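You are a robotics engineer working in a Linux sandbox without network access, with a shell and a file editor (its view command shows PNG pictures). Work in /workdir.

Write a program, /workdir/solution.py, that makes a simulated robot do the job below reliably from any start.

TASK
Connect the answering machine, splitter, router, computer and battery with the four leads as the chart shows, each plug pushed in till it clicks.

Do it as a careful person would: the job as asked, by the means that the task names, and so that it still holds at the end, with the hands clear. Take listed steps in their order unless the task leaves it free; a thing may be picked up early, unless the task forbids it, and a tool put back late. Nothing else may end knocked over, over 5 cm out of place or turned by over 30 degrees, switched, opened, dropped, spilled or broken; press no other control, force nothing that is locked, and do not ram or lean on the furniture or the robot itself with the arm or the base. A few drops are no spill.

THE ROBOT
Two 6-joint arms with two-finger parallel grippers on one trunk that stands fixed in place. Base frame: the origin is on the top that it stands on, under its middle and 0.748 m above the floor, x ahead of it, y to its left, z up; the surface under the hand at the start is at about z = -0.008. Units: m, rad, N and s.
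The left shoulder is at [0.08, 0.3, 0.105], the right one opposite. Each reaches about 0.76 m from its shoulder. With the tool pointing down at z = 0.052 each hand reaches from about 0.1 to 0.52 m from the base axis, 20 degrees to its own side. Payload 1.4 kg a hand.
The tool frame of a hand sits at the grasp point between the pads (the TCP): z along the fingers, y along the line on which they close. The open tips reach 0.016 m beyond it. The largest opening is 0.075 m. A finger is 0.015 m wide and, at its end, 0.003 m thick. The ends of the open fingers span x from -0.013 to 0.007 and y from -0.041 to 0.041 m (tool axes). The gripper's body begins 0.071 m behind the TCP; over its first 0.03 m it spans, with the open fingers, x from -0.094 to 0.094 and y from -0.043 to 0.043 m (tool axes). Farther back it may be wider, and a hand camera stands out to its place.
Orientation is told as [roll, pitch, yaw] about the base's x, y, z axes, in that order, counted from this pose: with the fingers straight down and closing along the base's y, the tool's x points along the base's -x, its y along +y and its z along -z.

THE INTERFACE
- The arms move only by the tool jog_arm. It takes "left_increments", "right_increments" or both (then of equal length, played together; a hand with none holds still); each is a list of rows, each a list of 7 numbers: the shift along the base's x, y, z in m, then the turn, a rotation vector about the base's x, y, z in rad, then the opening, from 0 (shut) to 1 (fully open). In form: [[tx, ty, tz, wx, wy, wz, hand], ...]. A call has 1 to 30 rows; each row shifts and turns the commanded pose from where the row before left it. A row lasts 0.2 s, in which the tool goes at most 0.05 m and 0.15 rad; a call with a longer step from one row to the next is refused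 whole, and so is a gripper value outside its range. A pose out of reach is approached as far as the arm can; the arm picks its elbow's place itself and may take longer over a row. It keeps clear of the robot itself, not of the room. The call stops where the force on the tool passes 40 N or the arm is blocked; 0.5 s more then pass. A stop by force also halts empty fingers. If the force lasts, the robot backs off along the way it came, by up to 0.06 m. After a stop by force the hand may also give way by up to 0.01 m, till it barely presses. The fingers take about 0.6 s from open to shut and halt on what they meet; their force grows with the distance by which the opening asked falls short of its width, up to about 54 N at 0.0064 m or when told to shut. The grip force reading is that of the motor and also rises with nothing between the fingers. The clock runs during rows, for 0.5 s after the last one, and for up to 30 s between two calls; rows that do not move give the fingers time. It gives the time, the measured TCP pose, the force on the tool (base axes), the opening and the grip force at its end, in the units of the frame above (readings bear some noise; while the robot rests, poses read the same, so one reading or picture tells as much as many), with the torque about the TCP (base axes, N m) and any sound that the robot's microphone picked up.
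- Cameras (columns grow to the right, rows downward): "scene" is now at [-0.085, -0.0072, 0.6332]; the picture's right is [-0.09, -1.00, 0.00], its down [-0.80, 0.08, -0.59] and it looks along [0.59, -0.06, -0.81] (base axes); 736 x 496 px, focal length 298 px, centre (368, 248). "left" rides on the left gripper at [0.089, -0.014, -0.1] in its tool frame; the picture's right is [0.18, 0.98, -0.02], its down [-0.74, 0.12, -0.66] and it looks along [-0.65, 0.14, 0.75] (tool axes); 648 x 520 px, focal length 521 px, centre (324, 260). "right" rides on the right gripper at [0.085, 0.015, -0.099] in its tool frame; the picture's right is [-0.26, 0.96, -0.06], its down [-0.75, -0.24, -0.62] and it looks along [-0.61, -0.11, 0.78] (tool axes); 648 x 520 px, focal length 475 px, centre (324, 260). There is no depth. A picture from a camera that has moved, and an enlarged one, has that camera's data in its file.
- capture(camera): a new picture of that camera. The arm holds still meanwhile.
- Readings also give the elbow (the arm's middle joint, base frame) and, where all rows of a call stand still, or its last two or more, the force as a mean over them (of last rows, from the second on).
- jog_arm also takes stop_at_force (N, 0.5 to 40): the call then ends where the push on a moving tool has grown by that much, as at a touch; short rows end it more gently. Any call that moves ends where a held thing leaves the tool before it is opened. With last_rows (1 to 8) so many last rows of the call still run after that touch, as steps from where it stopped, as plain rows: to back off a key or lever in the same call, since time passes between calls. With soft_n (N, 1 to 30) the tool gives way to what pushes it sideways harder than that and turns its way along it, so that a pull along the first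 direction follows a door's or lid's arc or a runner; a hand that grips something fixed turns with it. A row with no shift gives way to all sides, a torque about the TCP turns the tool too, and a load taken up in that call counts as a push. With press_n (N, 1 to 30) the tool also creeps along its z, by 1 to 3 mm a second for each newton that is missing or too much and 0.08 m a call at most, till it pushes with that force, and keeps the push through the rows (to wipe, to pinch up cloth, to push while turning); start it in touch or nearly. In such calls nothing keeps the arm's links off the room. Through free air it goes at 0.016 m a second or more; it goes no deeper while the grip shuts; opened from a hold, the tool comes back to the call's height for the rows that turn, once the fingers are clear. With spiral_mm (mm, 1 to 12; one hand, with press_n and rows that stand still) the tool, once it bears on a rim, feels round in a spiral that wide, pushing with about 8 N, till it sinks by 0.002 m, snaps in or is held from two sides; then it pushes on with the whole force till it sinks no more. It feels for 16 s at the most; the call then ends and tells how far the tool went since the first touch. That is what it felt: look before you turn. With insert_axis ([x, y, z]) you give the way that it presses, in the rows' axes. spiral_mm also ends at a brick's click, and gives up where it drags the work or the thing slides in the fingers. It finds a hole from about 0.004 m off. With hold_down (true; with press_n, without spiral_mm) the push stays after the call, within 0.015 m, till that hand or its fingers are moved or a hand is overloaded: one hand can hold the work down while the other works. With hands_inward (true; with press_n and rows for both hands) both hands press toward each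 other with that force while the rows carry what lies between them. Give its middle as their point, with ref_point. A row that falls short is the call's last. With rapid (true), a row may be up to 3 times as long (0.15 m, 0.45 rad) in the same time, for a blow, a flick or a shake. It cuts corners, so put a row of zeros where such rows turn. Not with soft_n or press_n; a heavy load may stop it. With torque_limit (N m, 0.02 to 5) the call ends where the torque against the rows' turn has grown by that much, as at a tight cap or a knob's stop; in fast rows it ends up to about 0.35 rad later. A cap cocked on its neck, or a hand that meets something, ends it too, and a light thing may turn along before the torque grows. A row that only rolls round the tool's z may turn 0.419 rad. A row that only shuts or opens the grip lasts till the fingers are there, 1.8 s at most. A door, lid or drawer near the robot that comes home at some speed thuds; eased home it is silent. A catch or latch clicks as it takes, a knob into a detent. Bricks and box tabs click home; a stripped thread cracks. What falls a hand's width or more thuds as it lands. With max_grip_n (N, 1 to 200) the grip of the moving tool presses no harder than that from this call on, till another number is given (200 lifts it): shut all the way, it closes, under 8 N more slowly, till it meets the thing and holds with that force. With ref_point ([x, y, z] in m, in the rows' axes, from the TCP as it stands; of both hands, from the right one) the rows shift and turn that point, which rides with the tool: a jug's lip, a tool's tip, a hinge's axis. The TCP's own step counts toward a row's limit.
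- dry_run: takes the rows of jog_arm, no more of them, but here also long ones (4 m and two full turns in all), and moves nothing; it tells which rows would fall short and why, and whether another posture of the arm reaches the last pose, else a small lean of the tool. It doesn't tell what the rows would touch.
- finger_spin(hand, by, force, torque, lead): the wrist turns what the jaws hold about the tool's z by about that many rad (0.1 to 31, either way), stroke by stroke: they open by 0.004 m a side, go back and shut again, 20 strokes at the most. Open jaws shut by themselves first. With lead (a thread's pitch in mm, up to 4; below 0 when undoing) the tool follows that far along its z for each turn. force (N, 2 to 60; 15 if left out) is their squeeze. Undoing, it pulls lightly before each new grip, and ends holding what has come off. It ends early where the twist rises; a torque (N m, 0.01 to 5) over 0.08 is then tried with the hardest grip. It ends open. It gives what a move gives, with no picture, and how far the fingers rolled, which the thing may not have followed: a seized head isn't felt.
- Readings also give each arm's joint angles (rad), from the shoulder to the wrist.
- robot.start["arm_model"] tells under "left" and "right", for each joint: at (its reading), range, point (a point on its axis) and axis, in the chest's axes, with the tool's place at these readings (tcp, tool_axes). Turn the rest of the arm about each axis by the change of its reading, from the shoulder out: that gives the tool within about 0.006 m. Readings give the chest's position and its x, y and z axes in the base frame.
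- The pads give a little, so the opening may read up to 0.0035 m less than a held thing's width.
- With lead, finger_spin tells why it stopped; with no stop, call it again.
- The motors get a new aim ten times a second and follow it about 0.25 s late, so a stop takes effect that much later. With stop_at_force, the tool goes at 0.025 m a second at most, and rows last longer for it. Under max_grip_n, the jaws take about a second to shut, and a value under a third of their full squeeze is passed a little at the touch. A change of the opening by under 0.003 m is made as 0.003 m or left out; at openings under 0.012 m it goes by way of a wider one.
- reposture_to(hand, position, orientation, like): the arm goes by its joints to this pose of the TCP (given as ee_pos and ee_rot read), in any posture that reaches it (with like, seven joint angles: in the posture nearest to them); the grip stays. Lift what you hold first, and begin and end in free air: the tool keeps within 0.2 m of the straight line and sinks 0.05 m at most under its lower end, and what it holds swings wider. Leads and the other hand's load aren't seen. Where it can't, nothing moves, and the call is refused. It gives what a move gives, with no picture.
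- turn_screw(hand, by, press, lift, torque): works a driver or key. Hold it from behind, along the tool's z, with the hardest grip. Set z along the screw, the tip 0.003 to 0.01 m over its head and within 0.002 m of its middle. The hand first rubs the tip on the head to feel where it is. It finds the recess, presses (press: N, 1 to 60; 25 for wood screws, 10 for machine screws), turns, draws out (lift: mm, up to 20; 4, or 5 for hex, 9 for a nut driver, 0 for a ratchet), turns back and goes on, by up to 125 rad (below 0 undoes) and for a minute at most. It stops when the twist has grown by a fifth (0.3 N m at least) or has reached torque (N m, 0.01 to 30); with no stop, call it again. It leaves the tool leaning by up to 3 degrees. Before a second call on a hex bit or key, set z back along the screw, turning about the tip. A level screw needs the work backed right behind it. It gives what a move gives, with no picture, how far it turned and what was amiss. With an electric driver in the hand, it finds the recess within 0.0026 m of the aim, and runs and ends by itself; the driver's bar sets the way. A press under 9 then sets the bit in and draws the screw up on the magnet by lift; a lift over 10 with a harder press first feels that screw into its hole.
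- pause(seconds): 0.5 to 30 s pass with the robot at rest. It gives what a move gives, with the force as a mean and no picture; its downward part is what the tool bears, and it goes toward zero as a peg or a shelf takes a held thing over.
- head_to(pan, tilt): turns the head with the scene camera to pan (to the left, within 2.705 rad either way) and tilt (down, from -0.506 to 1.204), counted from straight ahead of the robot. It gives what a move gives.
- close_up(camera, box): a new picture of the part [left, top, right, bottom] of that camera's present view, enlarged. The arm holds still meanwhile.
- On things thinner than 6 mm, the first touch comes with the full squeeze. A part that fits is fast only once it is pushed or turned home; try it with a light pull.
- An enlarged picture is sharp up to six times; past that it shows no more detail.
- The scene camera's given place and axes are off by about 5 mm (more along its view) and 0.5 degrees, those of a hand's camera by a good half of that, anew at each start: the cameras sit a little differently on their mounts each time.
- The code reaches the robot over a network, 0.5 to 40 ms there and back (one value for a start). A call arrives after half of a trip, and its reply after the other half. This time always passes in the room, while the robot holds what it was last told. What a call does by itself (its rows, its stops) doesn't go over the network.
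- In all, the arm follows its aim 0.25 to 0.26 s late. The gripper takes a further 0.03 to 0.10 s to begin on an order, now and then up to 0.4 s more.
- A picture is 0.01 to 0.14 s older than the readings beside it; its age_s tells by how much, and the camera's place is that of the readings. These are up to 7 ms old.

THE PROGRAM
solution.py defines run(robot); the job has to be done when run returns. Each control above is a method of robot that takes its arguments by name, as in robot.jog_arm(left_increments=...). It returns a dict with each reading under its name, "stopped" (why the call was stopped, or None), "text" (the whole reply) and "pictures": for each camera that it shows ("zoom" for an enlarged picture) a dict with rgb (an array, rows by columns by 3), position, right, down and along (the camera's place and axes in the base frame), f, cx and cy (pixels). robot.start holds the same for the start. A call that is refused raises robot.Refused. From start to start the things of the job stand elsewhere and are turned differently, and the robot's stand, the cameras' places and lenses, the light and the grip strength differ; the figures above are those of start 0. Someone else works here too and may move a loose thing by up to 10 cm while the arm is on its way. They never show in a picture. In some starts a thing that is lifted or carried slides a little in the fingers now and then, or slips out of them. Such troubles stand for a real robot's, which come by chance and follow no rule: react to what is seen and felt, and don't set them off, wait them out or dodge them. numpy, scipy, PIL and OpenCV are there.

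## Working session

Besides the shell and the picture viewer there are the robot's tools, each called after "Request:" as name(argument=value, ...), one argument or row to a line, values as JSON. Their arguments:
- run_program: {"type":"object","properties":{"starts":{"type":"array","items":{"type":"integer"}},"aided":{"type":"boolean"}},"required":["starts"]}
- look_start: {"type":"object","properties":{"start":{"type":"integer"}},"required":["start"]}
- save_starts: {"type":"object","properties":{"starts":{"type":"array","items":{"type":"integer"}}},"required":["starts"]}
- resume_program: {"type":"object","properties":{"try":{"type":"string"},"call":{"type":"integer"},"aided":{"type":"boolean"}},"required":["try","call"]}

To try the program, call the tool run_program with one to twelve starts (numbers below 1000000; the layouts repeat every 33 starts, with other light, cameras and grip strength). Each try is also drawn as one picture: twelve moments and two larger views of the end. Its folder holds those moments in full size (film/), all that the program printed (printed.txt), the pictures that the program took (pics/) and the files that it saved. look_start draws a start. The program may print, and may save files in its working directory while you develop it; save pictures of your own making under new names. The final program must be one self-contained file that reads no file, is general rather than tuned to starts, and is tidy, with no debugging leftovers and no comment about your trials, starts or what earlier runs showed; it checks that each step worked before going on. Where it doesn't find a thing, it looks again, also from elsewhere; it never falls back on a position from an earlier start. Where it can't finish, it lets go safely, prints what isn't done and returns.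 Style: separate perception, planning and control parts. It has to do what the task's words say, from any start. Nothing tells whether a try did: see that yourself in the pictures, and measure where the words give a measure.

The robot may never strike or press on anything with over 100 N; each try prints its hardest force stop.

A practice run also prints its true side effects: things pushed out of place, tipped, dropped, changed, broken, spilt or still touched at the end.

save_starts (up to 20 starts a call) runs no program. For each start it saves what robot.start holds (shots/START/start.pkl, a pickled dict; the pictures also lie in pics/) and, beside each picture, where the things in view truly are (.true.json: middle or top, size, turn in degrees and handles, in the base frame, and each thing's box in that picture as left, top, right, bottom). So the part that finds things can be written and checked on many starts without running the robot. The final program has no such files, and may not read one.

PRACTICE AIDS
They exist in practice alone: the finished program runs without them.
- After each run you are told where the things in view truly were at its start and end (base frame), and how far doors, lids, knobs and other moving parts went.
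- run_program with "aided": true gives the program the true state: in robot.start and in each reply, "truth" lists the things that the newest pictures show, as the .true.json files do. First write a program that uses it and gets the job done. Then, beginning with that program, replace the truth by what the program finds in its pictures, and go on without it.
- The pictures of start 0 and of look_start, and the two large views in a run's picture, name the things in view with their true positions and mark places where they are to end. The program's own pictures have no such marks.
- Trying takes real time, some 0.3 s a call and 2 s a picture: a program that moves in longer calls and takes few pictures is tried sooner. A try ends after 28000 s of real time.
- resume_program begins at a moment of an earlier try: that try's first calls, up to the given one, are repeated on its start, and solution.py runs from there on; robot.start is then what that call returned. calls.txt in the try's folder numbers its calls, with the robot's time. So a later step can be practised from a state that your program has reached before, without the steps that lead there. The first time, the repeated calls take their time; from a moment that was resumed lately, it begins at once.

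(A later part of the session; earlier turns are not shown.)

```bash
cd /workdir && cat src/5_kin.py src/6_plan.py
```

```text
# ======================================================================================
# Planning: the arms' reach
# ======================================================================================

HANDS = {"left": 1, "right": -1}
JOINTS = [0, 1, 3, 4, 5, 6]
FINGERS_DOWN = np.diag([-1.0, 1.0, -1.0])
FULL_OPENING = 0.075
STIFFNESS = np.array([80.0, 80.0, 80.0, 10.0, 10.0, 10.0])


def tool_pose(place, lean=0.0, yaw=0.0, roll=0.0):
    """The tool at a place, its fingers swung forward from straight down by `lean`."""
    return frame(place, Rotation.from_euler("xyz", (roll, -lean, yaw)).as_matrix() @ FINGERS_DOWN)


def attitude(tool):
    """The lean, yaw and roll of a tool's pose."""
    roll, pitch, yaw = Rotation.from_matrix(tool[:3, :3] @ FINGERS_DOWN).as_euler("xyz")
    return np.array([-pitch, yaw, roll])


class Chain:
    """An arm's kinematics, from the model that the robot gives of itself."""

    def __init__(self, start, hand):
        model = start["arm_model"][hand]
        chest = frame(start["chest position"], np.transpose(start["chest axes"]))
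        self.rest = np.array(model["at"])[JOINTS]
        self.low, self.high = np.array(model["range"])[JOINTS].T
        self.points = transform(chest, np.array(model["point"])[JOINTS])
        self.axes = unit(np.array(model["axis"])[JOINTS] @ chest[:3, :3].T)
        turn = Rotation.from_matrix(np.transpose(model["tool_axes"])).as_matrix()
        self.tool = chest @ frame(model["tcp"], turn)

    def forward(self, angles):
        """The tool's pose, and a point on each joint's axis with that axis."""
        motion, points, axes = np.eye(4), [], []
        for point, axis, angle in zip(self.points, self.axes, angles - self.rest):
            points.append(transform(motion, point))
            axes.append(motion[:3, :3] @ axis)
            turn = cv2.Rodrigues(axis * angle)[0]
            motion = motion @ frame(point - turn @ point, turn)
        return motion @ self.tool, np.array(points), np.array(axes)

    def solve(self, pose, angles=None, margin=0.0):
        """Joint angles, a margin inside their ranges, that put the tool at a pose; or None."""
        if angles is None:
            offset = pose[:3, 3] - self.points[0]
            swing = np.arctan2(offset[1], offset[0])
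            angles = self.rest.copy()
            angles[0] = swing * np.sign(self.axes[0, 2])
            angles[5] = wrap(heading(pose) + np.pi - swing) * np.sign(self.axes[5, 2])
        weights = np.array([1, 1, 1, 0.2, 0.2, 0.2])
        for _ in range(20):
            tool, points, axes = self.forward(angles)
            miss = difference(pose, tool) * weights
            if np.linalg.norm(miss) < 0.02 * MM:
                return angles
            rate = np.c_[np.cross(axes, tool[:3, 3] - points), axes] * weights
            step = np.linalg.solve(rate @ rate.T + 1e-5 * np.eye(6), rate @ miss)
            angles = np.clip(angles + step * min(1, 0.5 / np.abs(step).max()),
                             self.low + margin, self.high - margin)
        return None

    def straining(self, angles, point, force):
        """Where to aim the tool for the springy joints to push with a force at a point of it."""
        tool, points, axes = self.forward(angles)
        torques = np.cross(axes, transform(tool, point) - points) @ force
        return self.forward(angles + torques / STIFFNESS)[0]

    def bodies(self, angles):
        """The corners of convex bodies that hold the arm."""
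        tool, (foot, shoulder, elbow, wrist, knuckle, _), axes = self.forward(angles)
        forearm = elbow + 0.06 * unit(np.cross(wrist - elbow, axes[2]))
        palm, tip, camera = transform(tool, [(-0.044, 0, -0.09), (0, 0, 0), (0.095, 0, -0.11)])
        limbs = [(foot, shoulder, 0.05), (shoulder, elbow, 0.045), (elbow, forearm, 0.068),
                 (forearm, wrist, 0.05), (wrist, knuckle, 0.06), (knuckle, palm, 0.075),
                 (palm, tip, 0.04), (palm, camera, 0.035)]
        return [np.r_[a + radius * BALL, b + radius * BALL] for a, b, radius in limbs]


class Calibration:
    """A Kalman filter on where a hand truly is, for what its motors read.

    Its state: offsets of the six joints, a shift of the arm's foot, a shift of the tool, and a
    twist of slack that is forgotten as the hand moves on.
    """

    SIZES = np.r_[np.array([1.2, 1.2, 1.0, 3.0, 3.0, 3.0]) * DEG, [8 * MM] * 3, [2 * MM] * 3,
                  [0.8 * MM] * 3, [0.45 * DEG] * 3]
    SLACK = np.arange(18) >= 12

    def __init__(self, chain):
        self.chain = chain
        self.state = np.zeros(len(self.SIZES))
        self.covariance = np.diag(self.SIZES ** 2)
        # The joints' offsets turn the hand far more than they shift it.
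        rate = self.rate(chain.rest)[:3]
        shared = self.covariance @ rate.T
        self.covariance -= shared @ np.linalg.solve(rate @ shared + 1e-4 * np.eye(3), shared.T)

    def error(self, angles, state=None):
        """The true tool's pose in the frame of the tool as read."""
        state = self.state if state is None else state
        true = frame(state[6:9]) @ self.chain.forward(angles + state[:6])[0]
        return inverse(self.chain.forward(angles)[0]) @ true @ frame(state[9:12] + state[12:15],
                                                                     state[15:])

    def rate(self, angles):
        back = inverse(self.error(angles))
        return np.transpose([difference(back @ self.error(angles, self.state + step), np.eye(4))
                             for step in 1e-5 * np.eye(len(self.state))]) / 1e-5

    def spread(self, angles):
        """Twists in the tool's frame, one standard deviation long, by which it may be off."""
        rate = self.rate(angles)
        return np.linalg.cholesky(rate @ self.covariance @ rate.T)

    def moved(self, step):
        kept = 0.93 * np.exp(-np.linalg.norm(step[:3]) / 0.08 - np.linalg.norm(step[3:]) / 0.6)
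        keep = np.where(self.SLACK, kept, 1.0)
        self.state = self.state * keep
        self.covariance = (self.covariance * np.outer(keep, keep)
                           + np.diag((1 - keep ** 2) * self.SIZES ** 2))

    def observe(self, angles, offset, information):
        """Take in that the tool was seen at an offset, in units of its spread."""
        gain = np.linalg.solve(self.spread(angles), self.rate(angles) @ self.covariance).T
        self.state = self.state + gain @ offset
        learnt = np.eye(6) - np.linalg.inv(np.eye(6) + information)
        self.covariance = self.covariance - gain @ learnt @ gain.T


# ======================================================================================
# Planning: grips, routes and the order of work
# ======================================================================================

JAW_GAP = 0.021
OPEN_HAND = gripper_shape(JAW_GAP)
LOW_ROUTE, HIGH_ROUTE = 0.08, 0.13
SOCKET_APPROACH = 0.012
FINGER_ENDS = grid((-0.008, 0.007), (-JAW_GAP / 2, JAW_GAP / 2), [0.016])
Step = namedtuple("Step", "arm plug socket grip")


def grip_pose(lean, behind, yaw=0.0, roll=0.0):
    """The tool in a plug's frame: fingertips level with its underside, behind its shoulder."""
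    tool = frame(turn=(roll, 0, 0)) @ tool_pose((0, 0, 0), lean, yaw)
    tips = transform(tool, FINGER_ENDS)
    x, y, z = tips.mean(axis=0)
    rise = -PLUG_HEIGHT / 2 - tips[:, 2].min()
    return frame((-behind - x, -y - (z + rise) * np.tan(roll), rise)) @ tool


# Only a hand that leans forward keeps off the devices at a socket.  With the other grips a plug
# is first laid where it can be taken like that.
PLUGGING_GRIPS = [grip_pose(0.5, 0.0165), grip_pose(0.42, 0.020), grip_pose(0.6, 0.0145)]
SHIFTING_GRIPS = ([grip_pose(lean, 0.014, yaw)
                   for lean, yaw in grid((0.25, 0.0, 0.5, -0.25, -0.5), (0.0, np.pi))]
                  + [grip_pose(lean, 0.014, yaw, roll)
                     for lean, yaw, roll in grid((0.3, 0.0), (0.0, np.pi), (-0.35, 0.35))])


def hand_points():
    """Points on the edges of the gripper and its camera, in the tool frame."""
    parts = OPEN_HAND.solids[:-1] + [
        box((-0.094, 0.007), (-0.05, 0.05), (-0.11, -0.06)),
        box((0.075, 0.11), (-0.03, 0.03), (-0.125, -0.09))]
    ends = np.concatenate([solid.corners[solid.ends] for solid in parts])
    return np.linspace(ends[:, 0], ends[:, 1], 12).reshape(-1, 3)


HAND_POINTS = hand_points()


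def room_for_hand(tool):
    """The hand's distance from the panel."""
    points = transform(tool, HAND_POINTS)
    near = points[(points[:, 0] > BOARD[0][0] - 0.03) & (points[:, 2] < 0.12)]
    return PANEL.clearance(near).min(initial=0.03)


def palm_height(tool):
    """How far the hand's body and camera are above the leads on the table."""
    return transform(tool, HAND_POINTS[HAND_POINTS[:, 2] < -0.05])[:, 2].min() - 0.02


def hand_fits(tool, margin=0.0):
    return palm_height(tool) > 0 and room_for_hand(tool) > margin


def above(tool, floor):
    """The tool raised, if need be, till its fingertips are clear of a floor."""
    return raised(tool, max(0.0, floor - transform(tool, FINGER_ENDS)[:, 2].min()))


def grasp_on(arm, lead, plug, grip):
    """The tool's pose to take a plug, following its tilt as far as there is room; or None."""
    roll, pitch = tilt(plug)
    if abs(roll) > 60 * DEG:
        roll -= np.sign(roll) * np.pi / 2
    floor = min(transform(plug, solid.corners)[:, 2].min() for solid in PLUGS[lead].solids)
    for share in (1.0, 0.5, 0.0):
        tool = above(tilted(plug, share * np.clip(roll, -0.42, 0.42), share * pitch) @ grip, floor)
        if hand_fits(tool, -MM) and (share == 0 or arm.reaches(tool)):
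            return tool
    return None


def sweep(start, goal, foot):
    """Poses from a start to a goal that keep off the arm's foot and don't wind up its wrist."""
    ends = np.array([start[:3, 3], goal[:3, 3]])
    places = np.linspace(*ends, 9)
    outward = places[:, :2] - foot[:2]
    radii = np.linalg.norm(outward, axis=1)
    radii = np.maximum(radii, np.minimum(np.linspace(radii[0], radii[-1], 9), 0.24))
    places[:, :2] = foot[:2] + unit(outward) * radii[:, None]
    swings = np.arctan2(outward[:, 1], outward[:, 0])
    attitudes = np.array([attitude(start), attitude(goal)])
    attitudes[:, 1] = wrap(attitudes[:, 1] - swings[[0, -1]])
    return [tool_pose(place, lean, yaw + swing, roll)
            for place, swing, (lean, yaw, roll) in zip(places, swings, np.linspace(*attitudes, 9))]


def route(start, goal, foot):
    """Poses that lead up, across and down to a goal."""
    for height in (LOW_ROUTE, HIGH_ROUTE):
        ends = [raised(pose, max(0.0, height - pose[2, 3])) for pose in (start, goal)]
        across = sweep(*ends, foot)
        if min(map(room_for_hand, across)) > 0.012:
            break
    return across + [goal]


def lookout(grasp):
    """The pose over a grasp from which the hand's camera sees the whole plug."""
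    lean, yaw, _ = attitude(grasp)
    pose = tool_pose(grasp[:3, 3] + (0, 0, 0.045), min(lean, 0.3), yaw)
    return pose if room_for_hand(pose) > 0.008 else raised(grasp, 0.035)


def facing(socket, gap):
    """A plug with its tip that far before a socket."""
    return mouth(socket) @ frame((-socket.kind.length - gap, 0, 0))


def tail(plug):
    return transform(plug, (-PLUG_LENGTH - BOOT_LENGTH - 0.02, 0, 0))


def can_plug(arm, hold, socket, via=()):
    """Whether an arm gets a plug, held like that, home in a socket."""
    home, before = mouth(socket) @ inverse(hold), facing(socket, SOCKET_APPROACH) @ inverse(hold)
    return (hand_fits(home, -1.5 * MM) and arm.reaches(home) and arm.reaches(before)
            and arm.can_visit(*via, before))


def pair_up(plugs, sockets):
    """Give a lead's loose plugs its free sockets, so that its ends don't cross."""
    nearest = [(plug, min(sockets, key=lambda socket: apart(plug.pose, mouth(socket))))
               for plug in plugs]
    half_in = [(plug, socket) for plug, socket in nearest if apart(plug.pose, mouth(socket)) < 0.02]
    if half_in or len(plugs) < 2:
        return half_in or nearest
    leftward = (plugs[0].pose + plugs[1].pose)[:3, 1] + (0, 1, 0)
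    return list(zip(sorted(plugs, key=lambda plug: leftward @ tail(plug.pose)),
                    sorted(sockets, key=lambda socket: socket.y)))


def leads_at(plug, points):
    """At which of some points around a plug a lead shows."""
    survey, places = plug.survey, transform(plug.pose, points)
    own = PLUGS[plug.lead].hides(transform(inverse(plug.pose), survey.eye), points, 2 * MM)
    return survey.at(survey.clutter, places) & ~own & (places[:, 0] < BOARD[0][0] - 0.007)


def crowding(plug):
    """How much lies where the fingers come down beside a plug."""
    sides = (-0.014, -0.012, -0.01, 0.01, 0.012, 0.014)
    return leads_at(plug, grid(np.linspace(-0.028, -0.002, 14), sides, [0])).mean()


def is_covered(plug):
    """Whether a lead may run across a plug's front."""
    return leads_at(plug, np.c_[circle(72) * (0.026, 0.017), np.zeros(72)]).sum() > 2


def snags(tool, plugged):
    """How far the hand would reach into the plugs that are home, and their leads' stiff ends."""
    points = [(x, socket.y, SOCKET_HEIGHT) for socket in plugged for x in np.arange(-0.05, 0, 0.004)]
    local = transform(inverse(tool), np.reshape(points, (-1, 3)))
    return 0.008 - OPEN_HAND.clearance(local).min(initial=0.008)


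def harm(plug, socket, other):
    """How much a plug's lead, once it is in a socket, buries or drags another plug."""
    x, y, _ = (other.pose @ PLUG_MIDDLE)[:3, 3]
    ys = [end.y for end in CHART[plug.lead]]
    under_arch = 2 * np.exp(-((y - socket.y) / 0.045) ** 2) * np.clip((x + 0.13) / 0.06, 0, 1)
    if other.lead == plug.lead:
        return under_arch + 2 * np.linalg.norm(tail(other.pose) - tail(mouth(socket)))
    in_loop = x > -0.18 and min(ys) - 0.03 < y < max(ys) + 0.03
    return under_arch + in_loop * (0.3 + 0.5 * np.exp(-((x + 0.125) / 0.03) ** 2))


def drawbacks(pairs):
    """What speaks against going on with each plug, if the others follow in their best order."""
    harms = [[harm(plug, socket, other) for other, _ in pairs] for plug, socket in pairs]

    @cache
    def total(first, waiting):
        rest = waiting - {first}
        return sum(harms[first][k] for k in rest) + min((total(k, rest) for k in rest), default=0)

    return [total(k, frozenset(range(len(pairs)))) + 6 * crowding(plug)
            + 4 * max(0.0, 1.35 - plug.quality)
            + 0.3 * sum(other.lead == plug.lead for other, _ in pairs)
            for k, (plug, _) in enumerate(pairs)]


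def next_step(arms, plugs, free, earlier):
    """The best plug, socket, hand and grip to go on with; or None."""
    pairs = [pair for lead, sockets in CHART.items()
             for pair in pair_up([plug for plug in plugs if plug.lead == lead],
                                 [socket for socket in sockets if socket in free])]
    options = []
    for (plug, socket), drawback in zip(pairs, drawbacks(pairs)):
        failed = [step for step in earlier if apart(step.plug.pose, plug.pose) < 0.012]
        for arm, (rank, grip) in itertools.product(
                arms, enumerate(PLUGGING_GRIPS + SHIFTING_GRIPS)):
            direct = rank < len(PLUGGING_GRIPS)
            again = sum(2 + (step.arm is arm) * (0.2 + (step.grip is grip)) for step in failed)
            cost = (drawback + again + 0.03 * rank + 0.8 * (not direct)
                    + 200 * snags(level(plug.pose) @ grip, set(SOCKETS) - free)
                    + 0.5 * np.linalg.norm(mouth(socket)[:3, 3] - arm.foot))
            options.append((cost, direct, Step(arm, plug, socket, grip)))
    for _, direct, step in sorted(options, key=lambda option: option[0]):
        arm, grasp = step.arm, level(step.plug.pose) @ step.grip
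        if hand_fits(grasp, MM) and arm.reaches(grasp) and arm.reaches(lookout(grasp)):
            via = lookout(grasp), grasp
            if (can_plug(arm, inverse(step.grip), step.socket, via) if direct
                    else arm.can_visit(*via)):
                return step
    return None


def resting_place(step, hold, anchors, way):
    """The tool's pose to lay a held plug down, as nearly before its socket as may be; or None.

    The lead stays slack to its `anchors`.  A plug that is held on its side is tipped over, to
    the left or right as `way` says, so far that it settles upright.
    """
    arm, survey, was = step.arm, step.plug.survey, step.plug.pose
    roll, pitch = tilt(step.grip @ hold)
    hold = inverse(step.grip) @ tilted(step.grip @ hold, way * 58 * DEG * (abs(roll) > 45 * DEG),
                                       pitch)
    others = survey.clutter & ~ndimage.binary_dilation(survey.colours[step.plug.lead], iterations=3)
    plot = grid(np.linspace(-0.045, 0.015, 13), np.linspace(-0.018, 0.018, 10), [-0.003])
    ideal = lying(-0.052, step.socket.y, 0.0)
    options = []
    for x, y, yaw in grid(np.arange(-0.045, -0.3, -0.015), np.arange(-0.3, 0.31, 0.015),
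                          np.arange(-120, 121, 20) * DEG):
        plug = lying(x, step.socket.y + y, yaw)
        slack = all(np.linalg.norm(tail(plug) - end) < max(0.23, np.linalg.norm(tail(was) - end))
                    for end in anchors)
        if slack:
            options.append((apart(plug, ideal) + 0.4 * apart(plug, was) + 0.1 * abs(yaw)
                            + survey.at(others, transform(plug, plot)).mean(), plug))
    refusals = 0
    for _, plug in sorted(options, key=lambda option: option[0]):
        tool = above(plug @ inverse(hold), 0.0)
        tool = raised(tool, max(0.0, -palm_height(tool)) + MM)
        if refusals < 60 and arm.reaches(tool) and hand_fits(tool, 0.003):
            if arm.can_visit(tool):
                return tool
            refusals += 1
    return None


def stand_by(arm, swing, radius, table):
    """The hand raised and swung outward, but not beyond the table's top or the devices."""
    def place(angle, reach):
        return transform(frame(arm.foot * (1, 1, 0), (0, 0, angle)), (reach, 0, HIGH_ROUTE))

    angle = ahead = heading(arm.base)
    for farther in ahead + arm.side * np.linspace(0, swing, 12):
        if swing > 0 and table.clearance(place(farther, radius + 0.08)) > 0.02:
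            break
        angle = farther
    while radius > 0.26 and place(angle, radius)[0] > 0.03:
        radius -= 0.01
    return tool_pose(place(angle, radius), 0.3, angle)
```

```bash
cd /workdir && cat src/7_arm.py
```

```text
# ======================================================================================
# Control: one arm with its camera
# ======================================================================================


class Setback(Exception):
    """A step did not work; the job takes stock and tries again."""


class Link:
    """The robot, with its newest readings and a count of the clicks that it has heard."""

    def __init__(self, robot):
        self.robot = robot
        self.readings = robot.start
        self.clicks = 0

    def call(self, control, **arguments):
        try:
            reply = getattr(self.robot, control)(**arguments)
        except self.robot.Refused as refusal:
            raise Setback(f"{control} was refused: {refusal}") from refusal
        self.clicks += any(word in str(reply.get("heard")) for word in ("snap", "click"))
        return reply

    def act(self, control, **arguments):
        self.readings = self.call(control, **arguments)
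        return self.readings

    def look(self, camera):
        return View.of(self.call("capture", camera=camera)["pictures"][camera])

    def look_closely(self, camera, whole, middle, zoom):
        """An enlarged picture around a pixel of the camera's whole view."""
        half = whole.size / zoom / 2
        middle = np.clip(middle, half, whole.size - half)
        window = [int(round(side)) for side in np.r_[middle - half, middle + half]]
        return View.of(self.call("close_up", camera=camera, box=window)["pictures"]["zoom"])


class Arm:
    """Moves a hand to true poses in the panel frame, and learns its errors from the panel."""

    def __init__(self, link, hand, base, plugged):
        self.link, self.hand, self.side = link, hand, HANDS[hand]
        self.base, self.plugged = base, plugged
        self.chain = Chain(link.robot.start, hand)
        self.foot = transform(base, self.chain.points[0])
        self.calibration = Calibration(self.chain)
        self.calibrated = False
        self.asked_opening = min(self.read("opening"), FULL_OPENING)
        self.whole_view = link.look(hand)
        self.tool_in_camera = inverse(self.whole_view.stated) @ self.pose_read

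    def read(self, name):
        return self.link.readings[f"{self.hand}_{name}"]

    @property
    def angles(self):
        return np.array(self.read("joint angles"))[JOINTS]

    @property
    def pose_read(self):
        roll, pitch, yaw = self.read("ee_rot")
        return tool_pose(self.read("ee_pos"), -pitch, yaw, roll)

    @property
    def pose(self):
        return self.base @ self.pose_read @ self.calibration.error(self.angles)

    @property
    def to_camera(self):
        return self.tool_in_camera @ inverse(self.pose)

    def reading_for(self, goal):
        """What the motors will read with the hand truly at a goal."""
        reading = inverse(self.base) @ goal @ inverse(self.calibration.error(self.angles))
        for _ in range(2):
            angles = self.chain.solve(reading)
            if angles is None:
                break
            reading = inverse(self.base) @ goal @ inverse(self.calibration.error(angles))
        return reading

    def reaches(self, goal):
        """Whether a pose is well within the joints' ranges, with the camera off the foot."""
        camera = goal @ inverse(self.tool_in_camera)
        outward = goal[:3, 3] - self.foot
        if (np.linalg.norm(camera[:3, 3] - self.foot) < 0.088
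                or abs(wrap(attitude(goal)[1] - np.arctan2(outward[1], outward[0]))) > 2.3):
            return False
        return self.chain.solve(self.reading_for(goal), margin=4 * DEG) is not None

    def rows(self, steps):
        return {f"{self.hand}_increments":
                [[*map(float, step), self.asked_opening / FULL_OPENING] for step in steps]}

    def outward(self, pose, distance):
        """A pose that much farther from the arm's foot."""
        return frame(distance * unit((pose[:3, 3] - self.foot) * (1, 1, 0))) @ pose

    def can_visit(self, *goals):
        """Ask the robot whether it gets to some poses in turn, with room to spare at its foot."""
        poses = [self.pose]
        for goal in goals:
            poses += route(poses[-1], self.outward(goal, -0.008), self.foot)[:-1:2]
            poses += [self.outward(goal, -0.008), goal]
        readings = [self.pose_read, *map(self.reading_for, poses[1:])]
        steps = map(difference, readings[1:], readings)
        return "fall short" not in self.link.call("dry_run", **self.rows(steps))["text"]

    def jog(self, steps):
        before = self.pose_read
        reply = self.link.act("jog_arm", **self.rows(steps))
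        self.calibration.moved(difference(self.pose_read, before))
        return reply

    def follow(self, steps):
        """Take any number of steps; tells whether the arm got through them."""
        for first in range(0, len(steps), 30):
            reply = self.jog(steps[first:first + 30])
            if reply["stopped"] or "out of reach" in reply["text"]:
                return False
        return True

    def check_free(self):
        if reason := self.link.readings["stopped"]:
            raise Setback(f"the {self.hand} arm was stopped: {reason}")

    def move(self, *goals, speed=0.05):
        """Go through some poses in straight lines; tells whether all of them were in reach."""
        steps, at = [], self.pose_read
        for reading in map(self.reading_for, goals):
            way = difference(reading, at)
            count = 1 + int(max(np.linalg.norm(way[:3]) / (0.2 * speed),
                                np.linalg.norm(way[3:]) / 0.13))
            steps += [way / count] * count
            at = reading
        arrived = self.follow(steps)
        self.check_free()
        return arrived

    def travel(self, goal, speed=0.15):
        """Go up, across and down to a goal; an arm that is in its own way edges outward first."""
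        for _ in range(3):
            there = np.linalg.norm(difference(goal, self.pose) * (1, 1, 1, 0.2, 0.2, 0.2)) < 0.008
            if there or self.move(*route(self.pose, goal, self.foot), speed=speed):
                return
            folded = np.linalg.norm(self.pose[:3, 3] - self.foot) < 0.35
            self.move(self.outward(self.pose, 0.015 if folded else -0.015))
        raise Setback(f"the {self.hand} arm finds no way")

    def settle(self, goal, tolerance, tries=6):
        """Work off what friction leaves between the hand and a goal; stop if it is held back."""
        reading, start, asked = self.reading_for(goal), self.pose_read, np.zeros(6)
        for _ in range(tries):
            miss = difference(reading, self.pose_read)
            if (np.all(np.abs(self.base[:3, :3] @ miss[:3]) < tolerance)
                    and np.linalg.norm(miss[3:]) < 0.8 * DEG):
                return
            count = 1 + int(max(np.linalg.norm(miss[:3]) / 0.006, np.linalg.norm(miss[3:]) / 0.06))
            step = miss * (0.8 if count == 1 else 1.0)
            self.jog([step / count] * count + [np.zeros(6)])
            self.check_free()
            asked += step
            strain = asked - difference(self.pose_read, start)
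            if np.linalg.norm(strain[:3]) > 0.007:
                self.jog([-strain / (count + 1)] * count)
                return

    def grip(self, opening):
        self.asked_opening = opening
        self.jog([np.zeros(6)] * 2)

    def bodies(self):
        """The corners of convex bodies that hold the arm and the plate that it stands on."""
        plate = (self.chain.points[0] + grid((-0.09, 0.048), (-0.117, 0.117), [0])) * (1, 1, 0)
        limbs = [transform(self.base, limb) for limb in self.chain.bodies(self.angles)]
        return limbs + [transform(self.base, plate) * (1, 1, 0) + (0, 0, 0.004)]

    def fingers(self, margin=1.2 * MM):
        """The gripper, as something that covers part of the hand's pictures."""
        return gripper_shape(self.read("opening")), self.tool_in_camera, margin

    def find_fingers(self):
        """Measure how the camera sits on the hand, from the fingers' outline."""
        view = self.link.look(self.hand)
        guess = inverse(view.stated) @ self.pose_read
        roots = Shape([box((-0.1, 0.02), (-0.1, 0.1), (-0.12, -0.045))]), guess, 0
        fit = Matcher(view, gripper_shape(self.read("opening")), guess,
                      twists(np.eye(4), 3 * MM, 0.25 * DEG), [roots]).best()
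        if fit.support > 0.6:
            self.tool_in_camera = fit.pose
        return fit.support > 0.6

    def fit_panel(self, spread, covers):
        plugs = plugs_in(self.plugged), self.to_camera, 1.5 * MM
        return Matcher(self.link.look(self.hand), PANEL, self.to_camera, spread,
                       [self.fingers(), plugs, *covers]).best()

    def find_panel(self, covers=()):
        """Correct the calibration by where the panel shows; tells whether it did."""
        fit = self.fit_panel(-twists(self.tool_in_camera) @ self.calibration.spread(self.angles),
                             covers)
        found = fit.support > 0.45 and fit.count > 100
        if found:
            self.calibration.observe(self.angles, fit.offset, fit.information / 10)
        return found

    def look_at(self, plug, zoom):
        """An enlarged picture of a plug's place, which is given in the tool frame."""
        middle = self.whole_view.project((self.tool_in_camera @ plug @ PLUG_MIDDLE)[:3, 3])
        return self.link.look_closely(self.hand, self.whole_view, middle, zoom)

    def fit_plug(self, view, lead, guess, spread):
        """Fit a plug near a guess; guess, spread and the fit's pose are in the tool frame."""
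        fit = Matcher(view, PLUGS[lead], self.tool_in_camera @ guess,
                      twists(self.tool_in_camera) @ spread,
                      [self.fingers(0.3 * MM), (PANEL, self.to_camera, 0)]).best()
        return fit._replace(pose=inverse(self.tool_in_camera) @ fit.pose)
```

```bash
cd /workdir && cat src/8_job.py
```

```text
# ======================================================================================
# Control: taking a plug and pushing it home
# ======================================================================================

FIRST_PUSH, PUSHES = 9, (13, 17, 21, 25, 29)
ENTERED, SEATED = 1.7 * MM, 4.5 * MM
AIM = np.array([0, 0, 0.5 * MM])
HOVER = 0.016


class Thrust:
    """Presses with a held plug's tip, by aiming the springy arm beyond it.

    A stage is the tip's place from the socket's mouth, followed by the force, in the panel's axes.
    """

    ROW = np.array([1.5 * MM, 1.5 * MM, 1.5 * MM, 2.0, 1.8, 1.8])

    def __init__(self, arm, hold, socket):
        self.arm, self.tip = arm, transform(hold, (socket.kind.length, 0, 0))
        self.at_mouth = arm.reading_for(facing(socket, 0) @ inverse(hold))
        self.slacken()

    def slacken(self):
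        self.aimed = self.arm.pose_read
        place = transform(self.aimed, self.tip) - transform(self.at_mouth, self.tip)
        self.stage = np.r_[self.arm.base[:3, :3] @ place, 0, 0, 0]

    def aim(self, stage):
        arm = self.arm
        place, force = stage.reshape(2, 3) @ arm.base[:3, :3]
        angles = arm.chain.solve(frame(place) @ self.at_mouth, arm.angles)
        return self.aimed if angles is None else arm.chain.straining(angles, self.tip, force)

    def press(self, *stages):
        """Go through some stages; tells whether the arm kept up the push."""
        steps = []
        for stage in stages:
            count = 1 + int(np.abs((stage - self.stage) / self.ROW).max())
            for aim in map(self.aim, np.linspace(self.stage, stage, count + 1)[1:]):
                steps.append(difference(aim, self.aimed))
                self.aimed = aim
            self.stage = stage
        kept_up = self.arm.follow(steps + [np.zeros(6)])
        if not kept_up:
            self.slacken()
        return kept_up

    def release(self):
        self.press(self.stage * (1, 1, 1, 0, 0, 0))
        self.arm.follow([difference(self.arm.pose_read, self.aimed) / 3] * 3)


def rubbing(place, vigour):
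    """Stages that stroke a tip up and down over the rim while it wanders to both sides."""
    sideways = (0.0, 0.3, 0.6, 0.3, -0.1, -0.4, -0.7, -0.3)
    strokes = [np.r_[place, 2.5, vigour * y, vigour * 2.3 * (-1) ** k]
               for k, y in enumerate(sideways)]
    return [np.r_[place, 2.5, 0, 0], *strokes, np.r_[place, 2.5, 0, 0]]


def rocking(place, force):
    """Stages that rock a tight plug a little while it is pushed."""
    return [np.r_[place, force, 3 * y, 3 * z] for y, z in [*SQUARE, (0, 0)]]


# Where a hand looks at the panel from: x, how far inward of its own side, lean and inward yaw.
VIEWPOINTS = ((-0.12, 0.15, 0.1, 0.0), (-0.07, 0.25, 0.45, 0.4), (-0.06, 0.05, 0.35, -0.2),
              (-0.07, 0.35, 0.4, 0.2), (-0.06, 0.15, 0.4, 0.5), (-0.06, -0.05, 0.4, 0.5),
              (-0.11, -0.03, 0.25, 0.15), (-0.08, 0.03, 0.5, 0.8), (-0.08, -0.12, 0.4, 0.8))


def calibrate(arm):
    """Let a hand find its own fingers, and then the panel from several sides."""
    arm.calibration = Calibration(arm.chain)
    arm.asked_opening = 0.045
    near = np.clip(arm.foot[1], -0.25, 0.25)
    sights, fingers_found = 0, False
    for x, inward, lean, yaw in VIEWPOINTS:
        pose = tool_pose((x, near - arm.side * inward, 0.105), lean, -arm.side * yaw)
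        if arm.reaches(pose) and arm.can_visit(pose):
            arm.travel(pose)
            arm.jog([np.zeros(6)])
            fingers_found = fingers_found or arm.find_fingers()
            sights += fingers_found and arm.find_panel()
            if sights == 3:
                break
    arm.calibrated = sights >= 2
    if not arm.calibrated:
        raise Setback(f"the {arm.hand} camera does not find the devices")


class Handling:
    """One plug's way from the table into its socket."""

    def __init__(self, step):
        self.step, self.arm, self.lead, self.socket = step, step.arm, step.plug.lead, step.socket
        self.hold, self.support = None, 1.0

    @property
    def holding(self):
        return self.arm.read("opening") > 0.008

    def spot(self):
        """Find the plug in the hand's picture, however it lies; gives its pose."""
        arm, wanted, to_tool = self.arm, self.step.plug, inverse(self.arm.pose)
        flat = level(wanted.pose)
        view = arm.look_at(to_tool @ flat, 2.0)

        def fit(guess, spread):
            return arm.fit_plug(view, self.lead, to_tool @ guess, twists(to_tool) @ spread)

        best = fit(flat, twists(flat @ PLUG_MIDDLE, (0.004, 0.003, 0.003), (0.15, 0.08, 0.05)))
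        if best.support < 0.76:
            # A plug that is off the table lies nearer to the head than it seemed.
            ray = unit(wanted.survey.eye - flat[:3, 3])
            spread = np.c_[twists(flat @ PLUG_MIDDLE, 0.003, (0.2, 0.12, 0.1)), [*0.008 * ray, 0, 0, 0]]
            rolls = np.arange(-30, 31, 30) if self.socket.kind.round else np.arange(-60, 91, 30)
            other = best_fit(fit(frame(0.006 * ray) @ tilted(flat, roll, pitch), spread)
                             for roll, pitch in grid(rolls * DEG, (-0.3, 0, 0.3)))
            best = other if other.score > max(best.score + 0.08, 0.55) else best
        plug = arm.pose @ best.pose
        if best.support < 0.45 or not (flat[2, 3] > 0.03
                                       or has_colour(wanted, view, arm.to_camera @ level(plug))):
            raise Setback(f"the {self.lead} plug is not where the head saw it")
        return plug

    def sink_to(self, plug, height, along=0.0):
        grasp = grasp_on(self.arm, self.lead, plug @ frame((along, 0, 0)), self.step.grip)
        if grasp is None:
            raise Setback(f"there is no room for the hand at the {self.lead} plug")
        self.arm.settle(raised(grasp, height), MM)

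    def home_in(self):
        """Bring the open fingers right over the plug; gives its pose."""
        arm = self.arm
        arm.asked_opening = JAW_GAP
        arm.travel(lookout(level(self.step.plug.pose) @ self.step.grip))
        arm.jog([np.zeros(6)])
        arm.find_panel()
        plug = self.spot()
        self.sink_to(plug, HOVER)
        return self.spot_again(plug)

    def spot_again(self, plug):
        arm, guess = self.arm, inverse(self.arm.pose) @ plug
        fit = arm.fit_plug(arm.look_at(guess, 2.5), self.lead, guess,
                           twists(guess @ PLUG_MIDDLE, 1.5 * MM, (0.05, 0.03, 0.02)))
        if fit.support < 0.25:
            raise Setback(f"the {self.lead} plug has moved")
        return arm.pose @ fit.pose if fit.support > 0.42 else plug

    def straddle(self, plug):
        """Get the fingers down around the plug; gives its pose from where the grip wants it.

        Fingers that land on a lead come down behind or before it instead, and shove it aside.
        """
        for along in (0.0, -0.016, 0.013):
            if along:
                self.sink_to(plug, HOVER)
                plug = self.spot_again(plug)
                self.sink_to(plug, HOVER, along)
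                self.sink_to(plug, 0.0, along)
            self.sink_to(plug, 0.0)
            between = self.step.grip @ inverse(self.arm.pose) @ plug
            if apart(between, np.eye(4)) < (0.007 if along > 0 else 0.005):
                return between
        raise Setback(f"the fingers did not get down around the {self.lead} plug")

    def take(self):
        arm, between = self.arm, self.straddle(self.home_in())
        arm.grip(0.0)
        if not self.holding:
            raise Setback(f"the fingers missed the {self.lead} plug")
        (x, _, z), (roll, pitch) = (between @ PLUG_MIDDLE)[:3, 3], tilt(between)
        on_side = (abs(roll) > 25 * DEG and arm.read("opening") < PLUG_HEIGHT - 0.45 * MM
                   and not self.socket.kind.round)
        squared = tilted(frame((x, 0, z)) @ inverse(PLUG_MIDDLE), on_side * np.pi / 2, pitch)
        self.hold = inverse(self.step.grip) @ squared
        if not self.in_socket():
            self.lift()
        self.check_hold()

    def lift(self):
        """Lift the plug, once it is out from under whatever lies across it."""
        arm, plug = self.arm, self.step.plug
        if is_covered(plug):
            arm.move(raised(frame(-0.035 * level(plug.pose)[:3, 0]) @ arm.pose, 0.004))
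        arm.move(raised(arm.pose, 0.025))

    def check_hold(self):
        """See how the plug sits in the fingers now."""
        arm = self.arm
        if not self.holding:
            raise Setback(f"the {self.lead} plug slipped out of the fingers")
        view = arm.look_at(self.hold, 3.0)
        spread = twists(self.hold @ PLUG_MIDDLE, (1.5 * MM, 0.5 * MM, MM), (0.02, 0.05, 0.015))
        fit = arm.fit_plug(view, self.lead, self.hold, spread)
        if fit.support < min(self.support - 0.06, 0.75):
            wider = [arm.fit_plug(view, self.lead, self.hold, spread * (k, 1, k, 1, 1.4 * k, 1))
                     for k in (2, 4)]
            fit = best_fit([fit._replace(score=fit.score + 0.03), *wider])
        if fit.support < 0.45:
            raise Setback(f"the {self.lead} plug does not show between the fingers")
        self.hold, self.support = fit.pose, fit.support

    def cover(self):
        return PLUGS[self.lead], self.arm.tool_in_camera @ self.hold, MM

    def tip(self, tool):
        """The held plug's tip, from the socket's mouth."""
        return transform(inverse(mouth(self.socket)) @ tool @ self.hold,
                         (self.socket.kind.length, 0, 0))

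    def tip_seen(self):
        arm = self.arm
        fit = arm.fit_panel(twists(arm.tool_in_camera, 2 * MM, DEG), [self.cover()])
        return self.tip(inverse(fit.pose) @ arm.tool_in_camera)

    def in_socket(self):
        tip = self.tip(self.arm.pose)
        return tip[0] > MM and np.linalg.norm(tip[1:]) < 0.005

    def line_up(self):
        """Set the plug's tip right before the socket."""
        arm, goal = self.arm, frame(AIM) @ facing(self.socket, 0.003)
        before = facing(self.socket, SOCKET_APPROACH) @ inverse(self.hold)
        if np.linalg.norm(self.tip(arm.pose)) < 0.025:
            arm.move(before, speed=0.03)
        else:
            arm.travel(before, speed=0.08)
        arm.jog([np.zeros(6)])
        for _ in range(4):
            if not arm.find_panel([self.cover()]):
                arm.calibrated = False
                raise Setback(f"the {arm.hand} camera does not find the socket")
            self.check_hold()
            miss = self.tip(arm.pose) - self.tip(goal @ inverse(self.hold))
            if np.all(np.abs(miss) < (0.002, 6e-4, 7e-4)):
                return
            arm.settle(goal @ inverse(self.hold), (0.0015, 4e-4, 5e-4))
        if np.linalg.norm(miss) > 0.005:
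            raise Setback(f"the {self.lead} plug is held back before {self.socket.label}")

    def feel_in(self, thrust):
        """Set the tip on the socket and rub it over the rim till it sinks; tells whether it did."""
        place = AIM + (1.5 * MM, 0, 0)
        touching = [np.r_[place, force, 0, 0] for force in (0, 0, 0, 1, 2)]
        for vigour in (0.0, 1.0, 1.3, 1.6):
            thrust.press(*(rubbing(place, vigour) if vigour else touching),
                         np.r_[place, FIRST_PUSH, 0, 0])
            tip = self.tip_seen()
            caught = vigour and tip[0] > -0.5 * MM and np.linalg.norm((tip - AIM)[1:]) < MM
            if tip[0] > ENTERED or caught:
                return True
            place = place + np.clip(AIM - tip, -MM, MM) * (0, 1, 1)
        return False

    def push_home(self, thrust, clicks):
        """Push harder step by step, till there are more clicks than those heard so far."""
        place = (self.socket.kind.length - 0.004, 0, 0)
        for force in PUSHES:
            stages = rocking(place, force) if force > 22 else [np.r_[place, force, 0, 0]]
            if self.arm.link.clicks > clicks or not self.holding or not thrust.press(*stages):
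                break

    def plug_in(self):
        link, clicks = self.arm.link, self.arm.link.clicks
        for _ in range(4):
            if not self.in_socket():
                self.line_up()
            thrust = Thrust(self.arm, self.hold, self.socket)
            try:
                if self.feel_in(thrust):
                    self.push_home(thrust, clicks)
            finally:
                thrust.release()
            self.check_hold()
            if link.clicks > clicks and self.socket.kind.length - self.tip_seen()[0] < SEATED:
                return
        raise Setback(f"the {self.lead} plug does not go home in {self.socket.label}")

    def lay_down(self, anchors, way):
        place = resting_place(self.step, self.hold, anchors, way)
        if place is None:
            place = level(self.step.plug.pose) @ self.step.grip
        self.arm.travel(raised(place, 0.008), speed=0.08)
        self.arm.settle(place, 1.5 * MM, tries=3)

    def let_go(self, anchors, way):
        """Empty the hand; what is not in its socket is laid on the table first."""
        arm = self.arm
        try:
            if self.hold is not None and arm.read("opening") > 0.002 and not self.in_socket():
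                self.lay_down(anchors, way)
        finally:
            if arm.asked_opening == 0:
                arm.grip(max(JAW_GAP, arm.read("opening") + 0.006))
                arm.move(arm.pose @ frame((0, 0, -0.025)))


# ======================================================================================
# The job
# ======================================================================================

WORK_AREA = ((-0.42, 0.07), (-0.6, 0.6))
# Where a hand waits while the head looks: its swing outward and its distance from its foot.
OUTWARD, INWARD, AHEAD, FAR_OUT = (1.6, 0.26), (-0.75, 0.40), (0.0, 0.26), (1.9, 0.34)
STANCES = ((OUTWARD, OUTWARD), (INWARD, OUTWARD), (OUTWARD, INWARD), (AHEAD, AHEAD),
           (FAR_OUT, FAR_OUT))
MOST_ROUNDS = 40


class Job:
    def __init__(self, robot):
        self.link = Link(robot)
        self.plugged, self.loose, self.steps = set(), [], []
        self.arms, self.head, self.base, self.table = [], None, None, None

    @property
    def free(self):
        return set(SOCKETS) - self.plugged

    def find_panel(self):
        """Turn the head to the devices, and find where the robot stands before them."""
        pan = self.link.readings["head pan, tilt"][0] / 2
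        for turn in (0.0, 0.3, -0.3, 0.7, -0.7):
            self.link.act("head_to", pan=pan + turn, tilt=1.0)
            self.link.act("pause", seconds=0.5)
            view = self.link.look("scene")
            self.head = find_head(view, inverse(guess_panel(view)) @ view.stated)
            if self.head is not None:
                panel = view.stated @ inverse(self.head)
                self.base = inverse(frame(panel[:3, 3], (0, 0, heading(panel))))
                self.table = Survey([view], self.head, ((-0.7, 0.4), (-1.1, 1.1)), 0.003).table()
                return
        raise Setback("the devices are not in sight")

    def clear_hands(self, stance=STANCES[0]):
        """Raise the hands and swing them aside, first the one that is most in the way."""
        for arm, spot in sorted(zip(self.arms, stance),
                                key=lambda pair: pair[0].side * pair[0].pose_read[1, 3]):
            try:
                arm.travel(stand_by(arm, *spot, self.table), speed=0.2)
            except Setback as setback:
                print(f"The hand stays where it is, as {setback}.")

    def survey(self, leads, stance):
        """Look closely at all sockets, and at the table before those of some leads."""
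        self.clear_hands(stance)
        whole = self.link.look("scene")
        head = find_head(whole, self.head) if stance is STANCES[0] else None
        self.head = self.head if head is None else head
        area = [(x, y, 0.0) for x, y in grid(np.linspace(-0.36, 0.06, 15), np.arange(-0.6, 0.6, 0.03))
                if any(abs(y - socket.y) < 0.3 for lead in leads for socket in CHART[lead])]
        area += [transform(mouth(socket), (0.03 * x - 0.02, 0.02 * y, 0))
                 for socket in SOCKETS for x, y in SQUARE]
        unseen = whole.project(transform(inverse(self.head), area))
        unseen, views, zoom = unseen[whole.shows(unseen)], [whole], 1000 / whole.focal
        while len(unseen):
            covered = np.all(np.abs(unseen[:, None] - unseen) < whole.size / zoom / 2, axis=2)
            best = (covered @ (1 / covered.sum(axis=0) ** 2)).argmax()
            views.append(self.link.look_closely("scene", whole, unseen[best], zoom))
            unseen = unseen[~covered[best]]
        post = self.base[:3, 3] * (1, 1, 0) + np.c_[0.068 * circle(), [0.01] * 16]
        return Survey(views, self.head, WORK_AREA, 0.7 * MM,
                      [post] + [body for arm in self.arms for body in arm.bodies()])

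    def check_sockets(self, survey):
        """Strike off plugs that have come loose; give those that stick in without being home."""
        for lead, socket in {(step.plug.lead, step.socket) for step in self.steps}:
            if survey.would_show(mouth(socket)):
                plug = survey.plug_in(lead, socket)
                if plug is None or apart(plug.pose, mouth(socket)) > 3.5 * MM:
                    self.plugged.discard(socket)
                if plug is not None and socket in self.free:
                    yield plug

    def take_stock(self):
        """Find the loose plugs; while some are missing, the arms make way for another look."""
        def wanted(lead):
            return len(self.free & set(CHART[lead]))

        def missing():
            return [lead for lead in CHART if wanted(lead)
                    > sum(plug.lead == lead and plug.quality > 1.2 for plug in seen)]

        seen = []
        for stance in STANCES:
            leads = missing()
            survey = self.survey(leads, stance)
            if stance is STANCES[0]:
                seen += [plug for plug in self.loose if not survey.would_show(plug.pose)]
            seen += self.check_sockets(survey)
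            seen = distinct(seen + [plug for lead in leads for plug in survey.loose_plugs(lead)])
            if not missing():
                break
        self.clear_hands()
        self.loose = [plug for lead in CHART
                      for plug in [plug for plug in seen if plug.lead == lead][:wanted(lead)]]

    def carry_out(self, step):
        arm, lead = step.arm, step.plug.lead
        self.steps.append(step._replace(plug=step.plug._replace(survey=None)))
        self.loose = [plug for plug in self.loose if plug.lead != lead]
        handling = Handling(step)
        try:
            if not arm.calibrated:
                calibrate(arm)
            handling.take()
            if handling.in_socket() or can_plug(arm, handling.hold, step.socket):
                handling.plug_in()
                self.plugged.add(step.socket)
        finally:
            handling.let_go([tail(mouth(end)) for end in self.plugged & set(CHART[lead])],
                            (-1) ** sum(done.socket == step.socket for done in self.steps))

    def work(self):
        self.find_panel()
        self.arms = [Arm(self.link, hand, self.base, self.plugged) for hand in HANDS]
        stuck = 0
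        for _ in range(MOST_ROUNDS):
            try:
                self.take_stock()
                step = next_step(self.arms, self.loose, self.free, self.steps)
                stuck = 0 if step else stuck + 1
                if not self.free or stuck == 2:
                    break
                if step:
                    self.carry_out(step)
            except Setback as setback:
                print(f"Trying again, as {setback}.")
        self.clear_hands()


def run(robot):
    job = Job(robot)
    try:
        job.work()
    except Setback as setback:
        print(f"Giving up, as {setback}.")
    for lead, pair in CHART.items():
        for socket in pair:
            if socket in job.free:
                print(f"Not done: the {lead} lead is not in {socket.label} of the {socket.device}.")
    if not job.free:
        print("All four leads are plugged in.")
```

```bash
cd /workdir && cat devsol.py devsol2.py hooks.py ed.py anom.sh lg.sh summ.py; cat pic.py
```

```text
import sys; sys.path.insert(0,'/workdir')
import hooks, sol
def run(robot):
    sol.MOST_ROUNDS=15
    sol.run(hooks.install(robot))
import sys; sys.path.insert(0,'/workdir')
import hooks, sol
def run(robot):
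    sol.MOST_ROUNDS=22
    r=hooks.install(robot); hooks.trouble(int(abs(sum(robot.start['left_force']))*1000+robot.start['left_ee_pos'][2]*1e5))
    sol.run(r)
"""dev only: logs calls and fits, saves overlays"""
import sys,os,cv2,time,numpy as np,sol,viz,dev
from sol import *
np.set_printoptions(precision=1,suppress=True,linewidth=220)
LOG=None
def log(*a): print(*a,file=LOG)
def fmt(T):
    return f"{T[:3,3]*1000} {Rotation.from_matrix(T[:3,:3]).as_euler('xyz',degrees=True)}"
J=[1,92,cv2.IMWRITE_JPEG_SAMPLING_FACTOR,cv2.IMWRITE_JPEG_SAMPLING_FACTOR_444]
def after(owner,name):
    def deco(g):
        if not hasattr(owner,name): return
        f=getattr(owner,name)
        def w(*a,**k):
            r=f(*a,**k); g(r,*a,**k); return r
        setattr(owner,name,w)
    return deco
def install(robot):
    global LOG
    LOG=open('log.txt','w',buffering=1); sys.stdout=LOG; os.makedirs('dbg',exist_ok=True)
    rec=dev.Rec(robot); top={}
    @after(Arm,'jog')
    def _(r,s,steps,**o):
        h=s.hand
        ex={k:v for k,v in r.items() if not k.startswith(('left_','right_','left joints','right joints','chest','head','text','truth','pict','time_s','stops so','stopped in')) and v is not None}
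        log(f"   #{rec.n} {r['time_s']} {h[0]} d{np.sum(steps,0)[:3]*1000}",fmt(s.pose@frame(turn=FINGERS_DOWN)),'F',np.array(r[h+'_force']),'op',round(r[h+'_opening']*1000,1),o or '',ex or '')
    @after(Matcher,'best')
    def _(f,s,*a,**k):
        name='panel' if s.shape is PANEL else 'grip' if len(s.shape.solids)==5 else 'plug'
        if s.view.size[0]<400: return
        if name=='plug':
            if top.get(rec.n,-1)>=f.support: return
            top[rec.n]=f.support
        log(f"  fit#{rec.n} {name} sup {f.support:.2f} n {f.count} off {f.offset}")
        crop=None; up=1
        if name=='plug':
            c=transform(f.pose,(-.012,0,0)); r=0.03*s.view.focal/c[2]; crop=(*np.clip(s.view.project(c),0,s.view.size-1),r); up=150/r
        cv2.imwrite(f'dbg/{rec.n:04d}_{name}.jpg',viz.draw(s.view,[(s.shape,f.pose,s.covers)],up=up,crop=crop,flip=s.view.size[0]!=736 or name=='plug',text=f'{rec.n} {f.support:.2f}'),J)
    surveys=[]
    @after(Job,'survey')
    def _(r,*a,**k): surveys[:]=[r]
    @after(sol,'distinct')
    def _(r,plugs):
        S=surveys[-1]
        log(f' seen#{rec.n}',' '.join(f'{p.lead[0]}:{p.quality:.2f}:{np.median(p.survey.at(p.survey.tones,transform(p.pose,top_faces(PHONE)[0]))[:,0]):.2f}' for p in r))
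        cv2.imwrite(f'dbg/{rec.n:04d}_top.jpg',viz.draw(View(S.view.rgb*(.6+.4*S.in_sight[...,None]),S.view.focal,S.view.centre,S.view.stated),[(PLUGS[p.lead],S.to_camera@p.pose,(),(0,0,255)) for p in r],flip=False,text=str(rec.n),agree=False),J)
    @after(sol,'next_step')
    def _(r,*a,**k):
        log(f'STEP#{rec.n} cpu {time.process_time():.0f}',r and (r.arm.hand,r.plug.lead,r.socket.label,fmt(r.plug.pose),'grip',attitude(r.grip)[:2].round(2).tolist()))
    @after(Handling,'check_hold')
    def _(r,s,*a,**k): log(' hold',fmt(s.step.grip@s.hold),'at',fmt(inverse(facing(s.socket,0))@s.arm.pose@s.hold))
    @after(Handling,'straddle')
    def _(r,s,p): log(' hold0',fmt(r),'plug',fmt(p))
    @after(Handling,'sink_to')
    def _(r,s,p,h,along=0):
        if along and not h: log('slide',along)
    @after(sol,'is_covered')
    def _(r,p):
        if r: log('covered')
    @after(Handling,'tip_seen')
    def _(r,s): log(' tip',*(r*1000).round(1))
    @after(Handling,'line_up')
    def _(r,s): log(' lined')
    @after(Handling,'plug_in')
    def _(r,s,*a): log('PLUGGED')
    @after(sol,'resting_place')
    def _(r,step,hold,*a): log('LAY',None if r is None else fmt(r@hold))
    @after(Link,'call')
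    def _(r,s,c,**k):
        if c=='dry_run' and 'short' in r['text']: log('  dry',r['text'][:130])
    return rec

def trouble(seed,most=4):
    """drops held plugs at random moments"""
    import random; rnd=random.Random(seed); left=[most]
    def drop(s,p,where):
        if left[0] and rnd.random()<p:
            left[0]-=1; log('DROP',where); a=s.arm
            a.grip(0.022)
            if where=='half': a.move(a.pose@frame((0,0,-0.025)))
            a.jog([np.zeros(6)]); a.grip(0.0)
    @after(Handling,'lift')
    def _(r,s): drop(s,.12,'lift')
    f=Handling.line_up
    def line_up(s):
        if left[0] and rnd.random()<.15:
            b=facing(s.socket,SOCKET_APPROACH)@inverse(s.hold); s.arm.move(*route(s.arm.pose,b,s.arm.foot)[:rnd.randint(2,9)],speed=.08); drop(s,1,'way')
        f(s); drop(s,.15,'before')
    Handling.line_up=line_up
    g=Handling.push_home
    def push_home(s,thrust,c):
        if left[0] and rnd.random()<.15 and s.arm.link.clicks==c:
            thrust.release(); drop(s,1,'half'); thrust.slacken(); return
        g(s,thrust,c)
    Handling.push_home=push_home
def sub(f,a,b):
    import glob
    f=glob.glob(f'/workdir/src/{f}_*')[0] if isinstance(f,int) else f
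    s=open(f).read(); assert s.count(a)==1,(f,a,s.count(a)); open(f,'w').write(s.replace(a,b))
def between(f,a,b,new):
    import glob
    f=glob.glob(f'/workdir/src/{f}_*')[0] if isinstance(f,int) else f
    s=open(f).read(); assert s.count(a)==1,(f,a,s.count(a)); i=s.index(a); j=s.index(b,i+1) if b else len(s); open(f,'w').write(s[:i]+new+s[j:])
#!/bin/bash
python3 /workdir/summ.py "$@" | grep -vE '^#[0-9]+ . . [A-Z]+ [-0-9,]+( g[-0-9.,]+)?: L [0-9] @(1?[0-9]) [0-9]+ OK( S)+d* *$|^( S)+d* *$'
#!/bin/bash
# lg.sh run step lines
grep -A$3 "STEP#$2 " runs/$1/log.txt | sed -E 's/ +/ /g; s/\[ /[/g; s/ \]/]/g; s/ off .*//' | cut -c1-150 | tail -n +${4:-1}
import sys,re
full='-f' in sys.argv
for run in [a for a in sys.argv[1:] if a[0]!='-']:
    print('==',run); line=''; low={}
    def flush():
        print(line,' '.join(f'{k}{v:.0f}' for k in 'Ppg' if (v:=min([99]+[x for (j,_),x in low.items() if j==k]))<(99 if full else 55))); low.clear()
    for l in open(run+'/log.txt'):
        l=l.rstrip()
        if l.startswith('STEP'):
            flush(); w=re.sub(r"[][(),']",' ',l).split()
            line=w[0][4:]+(' None' if w[3]=='None' else f' {w[3][0]} {w[4][0]} {w[5]} {float(w[6]):.0f},{float(w[7]):.0f},{float(w[11]):.0f}'+(f' g{w[13]},{w[14]}' if w[13:15]!=['0.5','0.0'] else '')+':')
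        elif l.startswith('  fit'):
            w=l.split(); k=dict(panel="P",grip="g",plug="p")[w[1]]; low[k,w[0]]=float(w[3])*100 if int(w[5])>100 or k=='p' else 99
        elif l.startswith(' tip'): line+=' ('+','.join(l.split()[1:])+')' if full else f' {float(l.split()[1]):.0f}'
        elif l.startswith(' seen'): line+=' S'
        elif l.startswith(' lined'): line+=' L'
        elif l.startswith('PLUGGED'): line+=' OK'
        elif l.startswith('  dry'): line+='d'
        elif l.startswith('LAY'): w=re.sub(r"[][(),']",' ',l).split(); line+=' LAY '+(w[1] if len(w)<3 else ','.join(f'{float(w[k]):.0f}' for k in (1,2,6)))
        elif l.startswith('   #'):
            if 'heard' in l: line+=' '+re.search(r"'heard': '([^']*)",l)[1].replace('snap','')+'@'+str(round(sum(float(x)**2 for x in re.search(r'F \[([^]]*)',l)[1].split())**.5))
            if 'stopped' in l: line+=' STOP'+l.split()[0]+re.search(r"hand\):([^;']*)|$",l)[0][6:50]
            if 'short' in l: line+=' SHORT'+l.split()[0]
        elif not l.startswith(' hold'): line+=' <'+re.sub(r"\s+"," ",l).replace('Trying again, as the ','')[:70]+'>'
    flush()
"""pic.py cols scale run:n run:n ... raw pictures of calls"""
import sys,dev,cv2,numpy as np,glob
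from tile import tile
ims=[];cache={}
for a in sys.argv[3:]:
    if ':' in a: run,a=a.split(':')
    if a[0]=='d':
        a,*c=a[1:].split('@'); im=cv2.imread(glob.glob(f'runs/{run}/dbg/{int(a):04d}_*')[-1])
        if c:
            x,y,r=map(float,c[0].split(',')); im=cv2.getRectSubPix(im,(int(2*r/.7),int(2*r/.7)),((600-y)/.7,(70-x)/.7)); im=cv2.resize(im,(520,520),interpolation=cv2.INTER_CUBIC)
        ims.append(im); continue
    if run not in cache: cache={run:dev.load('runs/'+run,dec=False)}
    p=list(cache[run][int(a)][2]['pictures'].values())[0]; im=cv2.imdecode(p['rgb'],1)[:,:,::-1]
    if cache[run][int(a)][1]['camera']!='scene': im=im[::-1,::-1]
    ims.append(im.copy())
tile(ims,int(sys.argv[1]),'tmp/t.png',float(sys.argv[2]))
```

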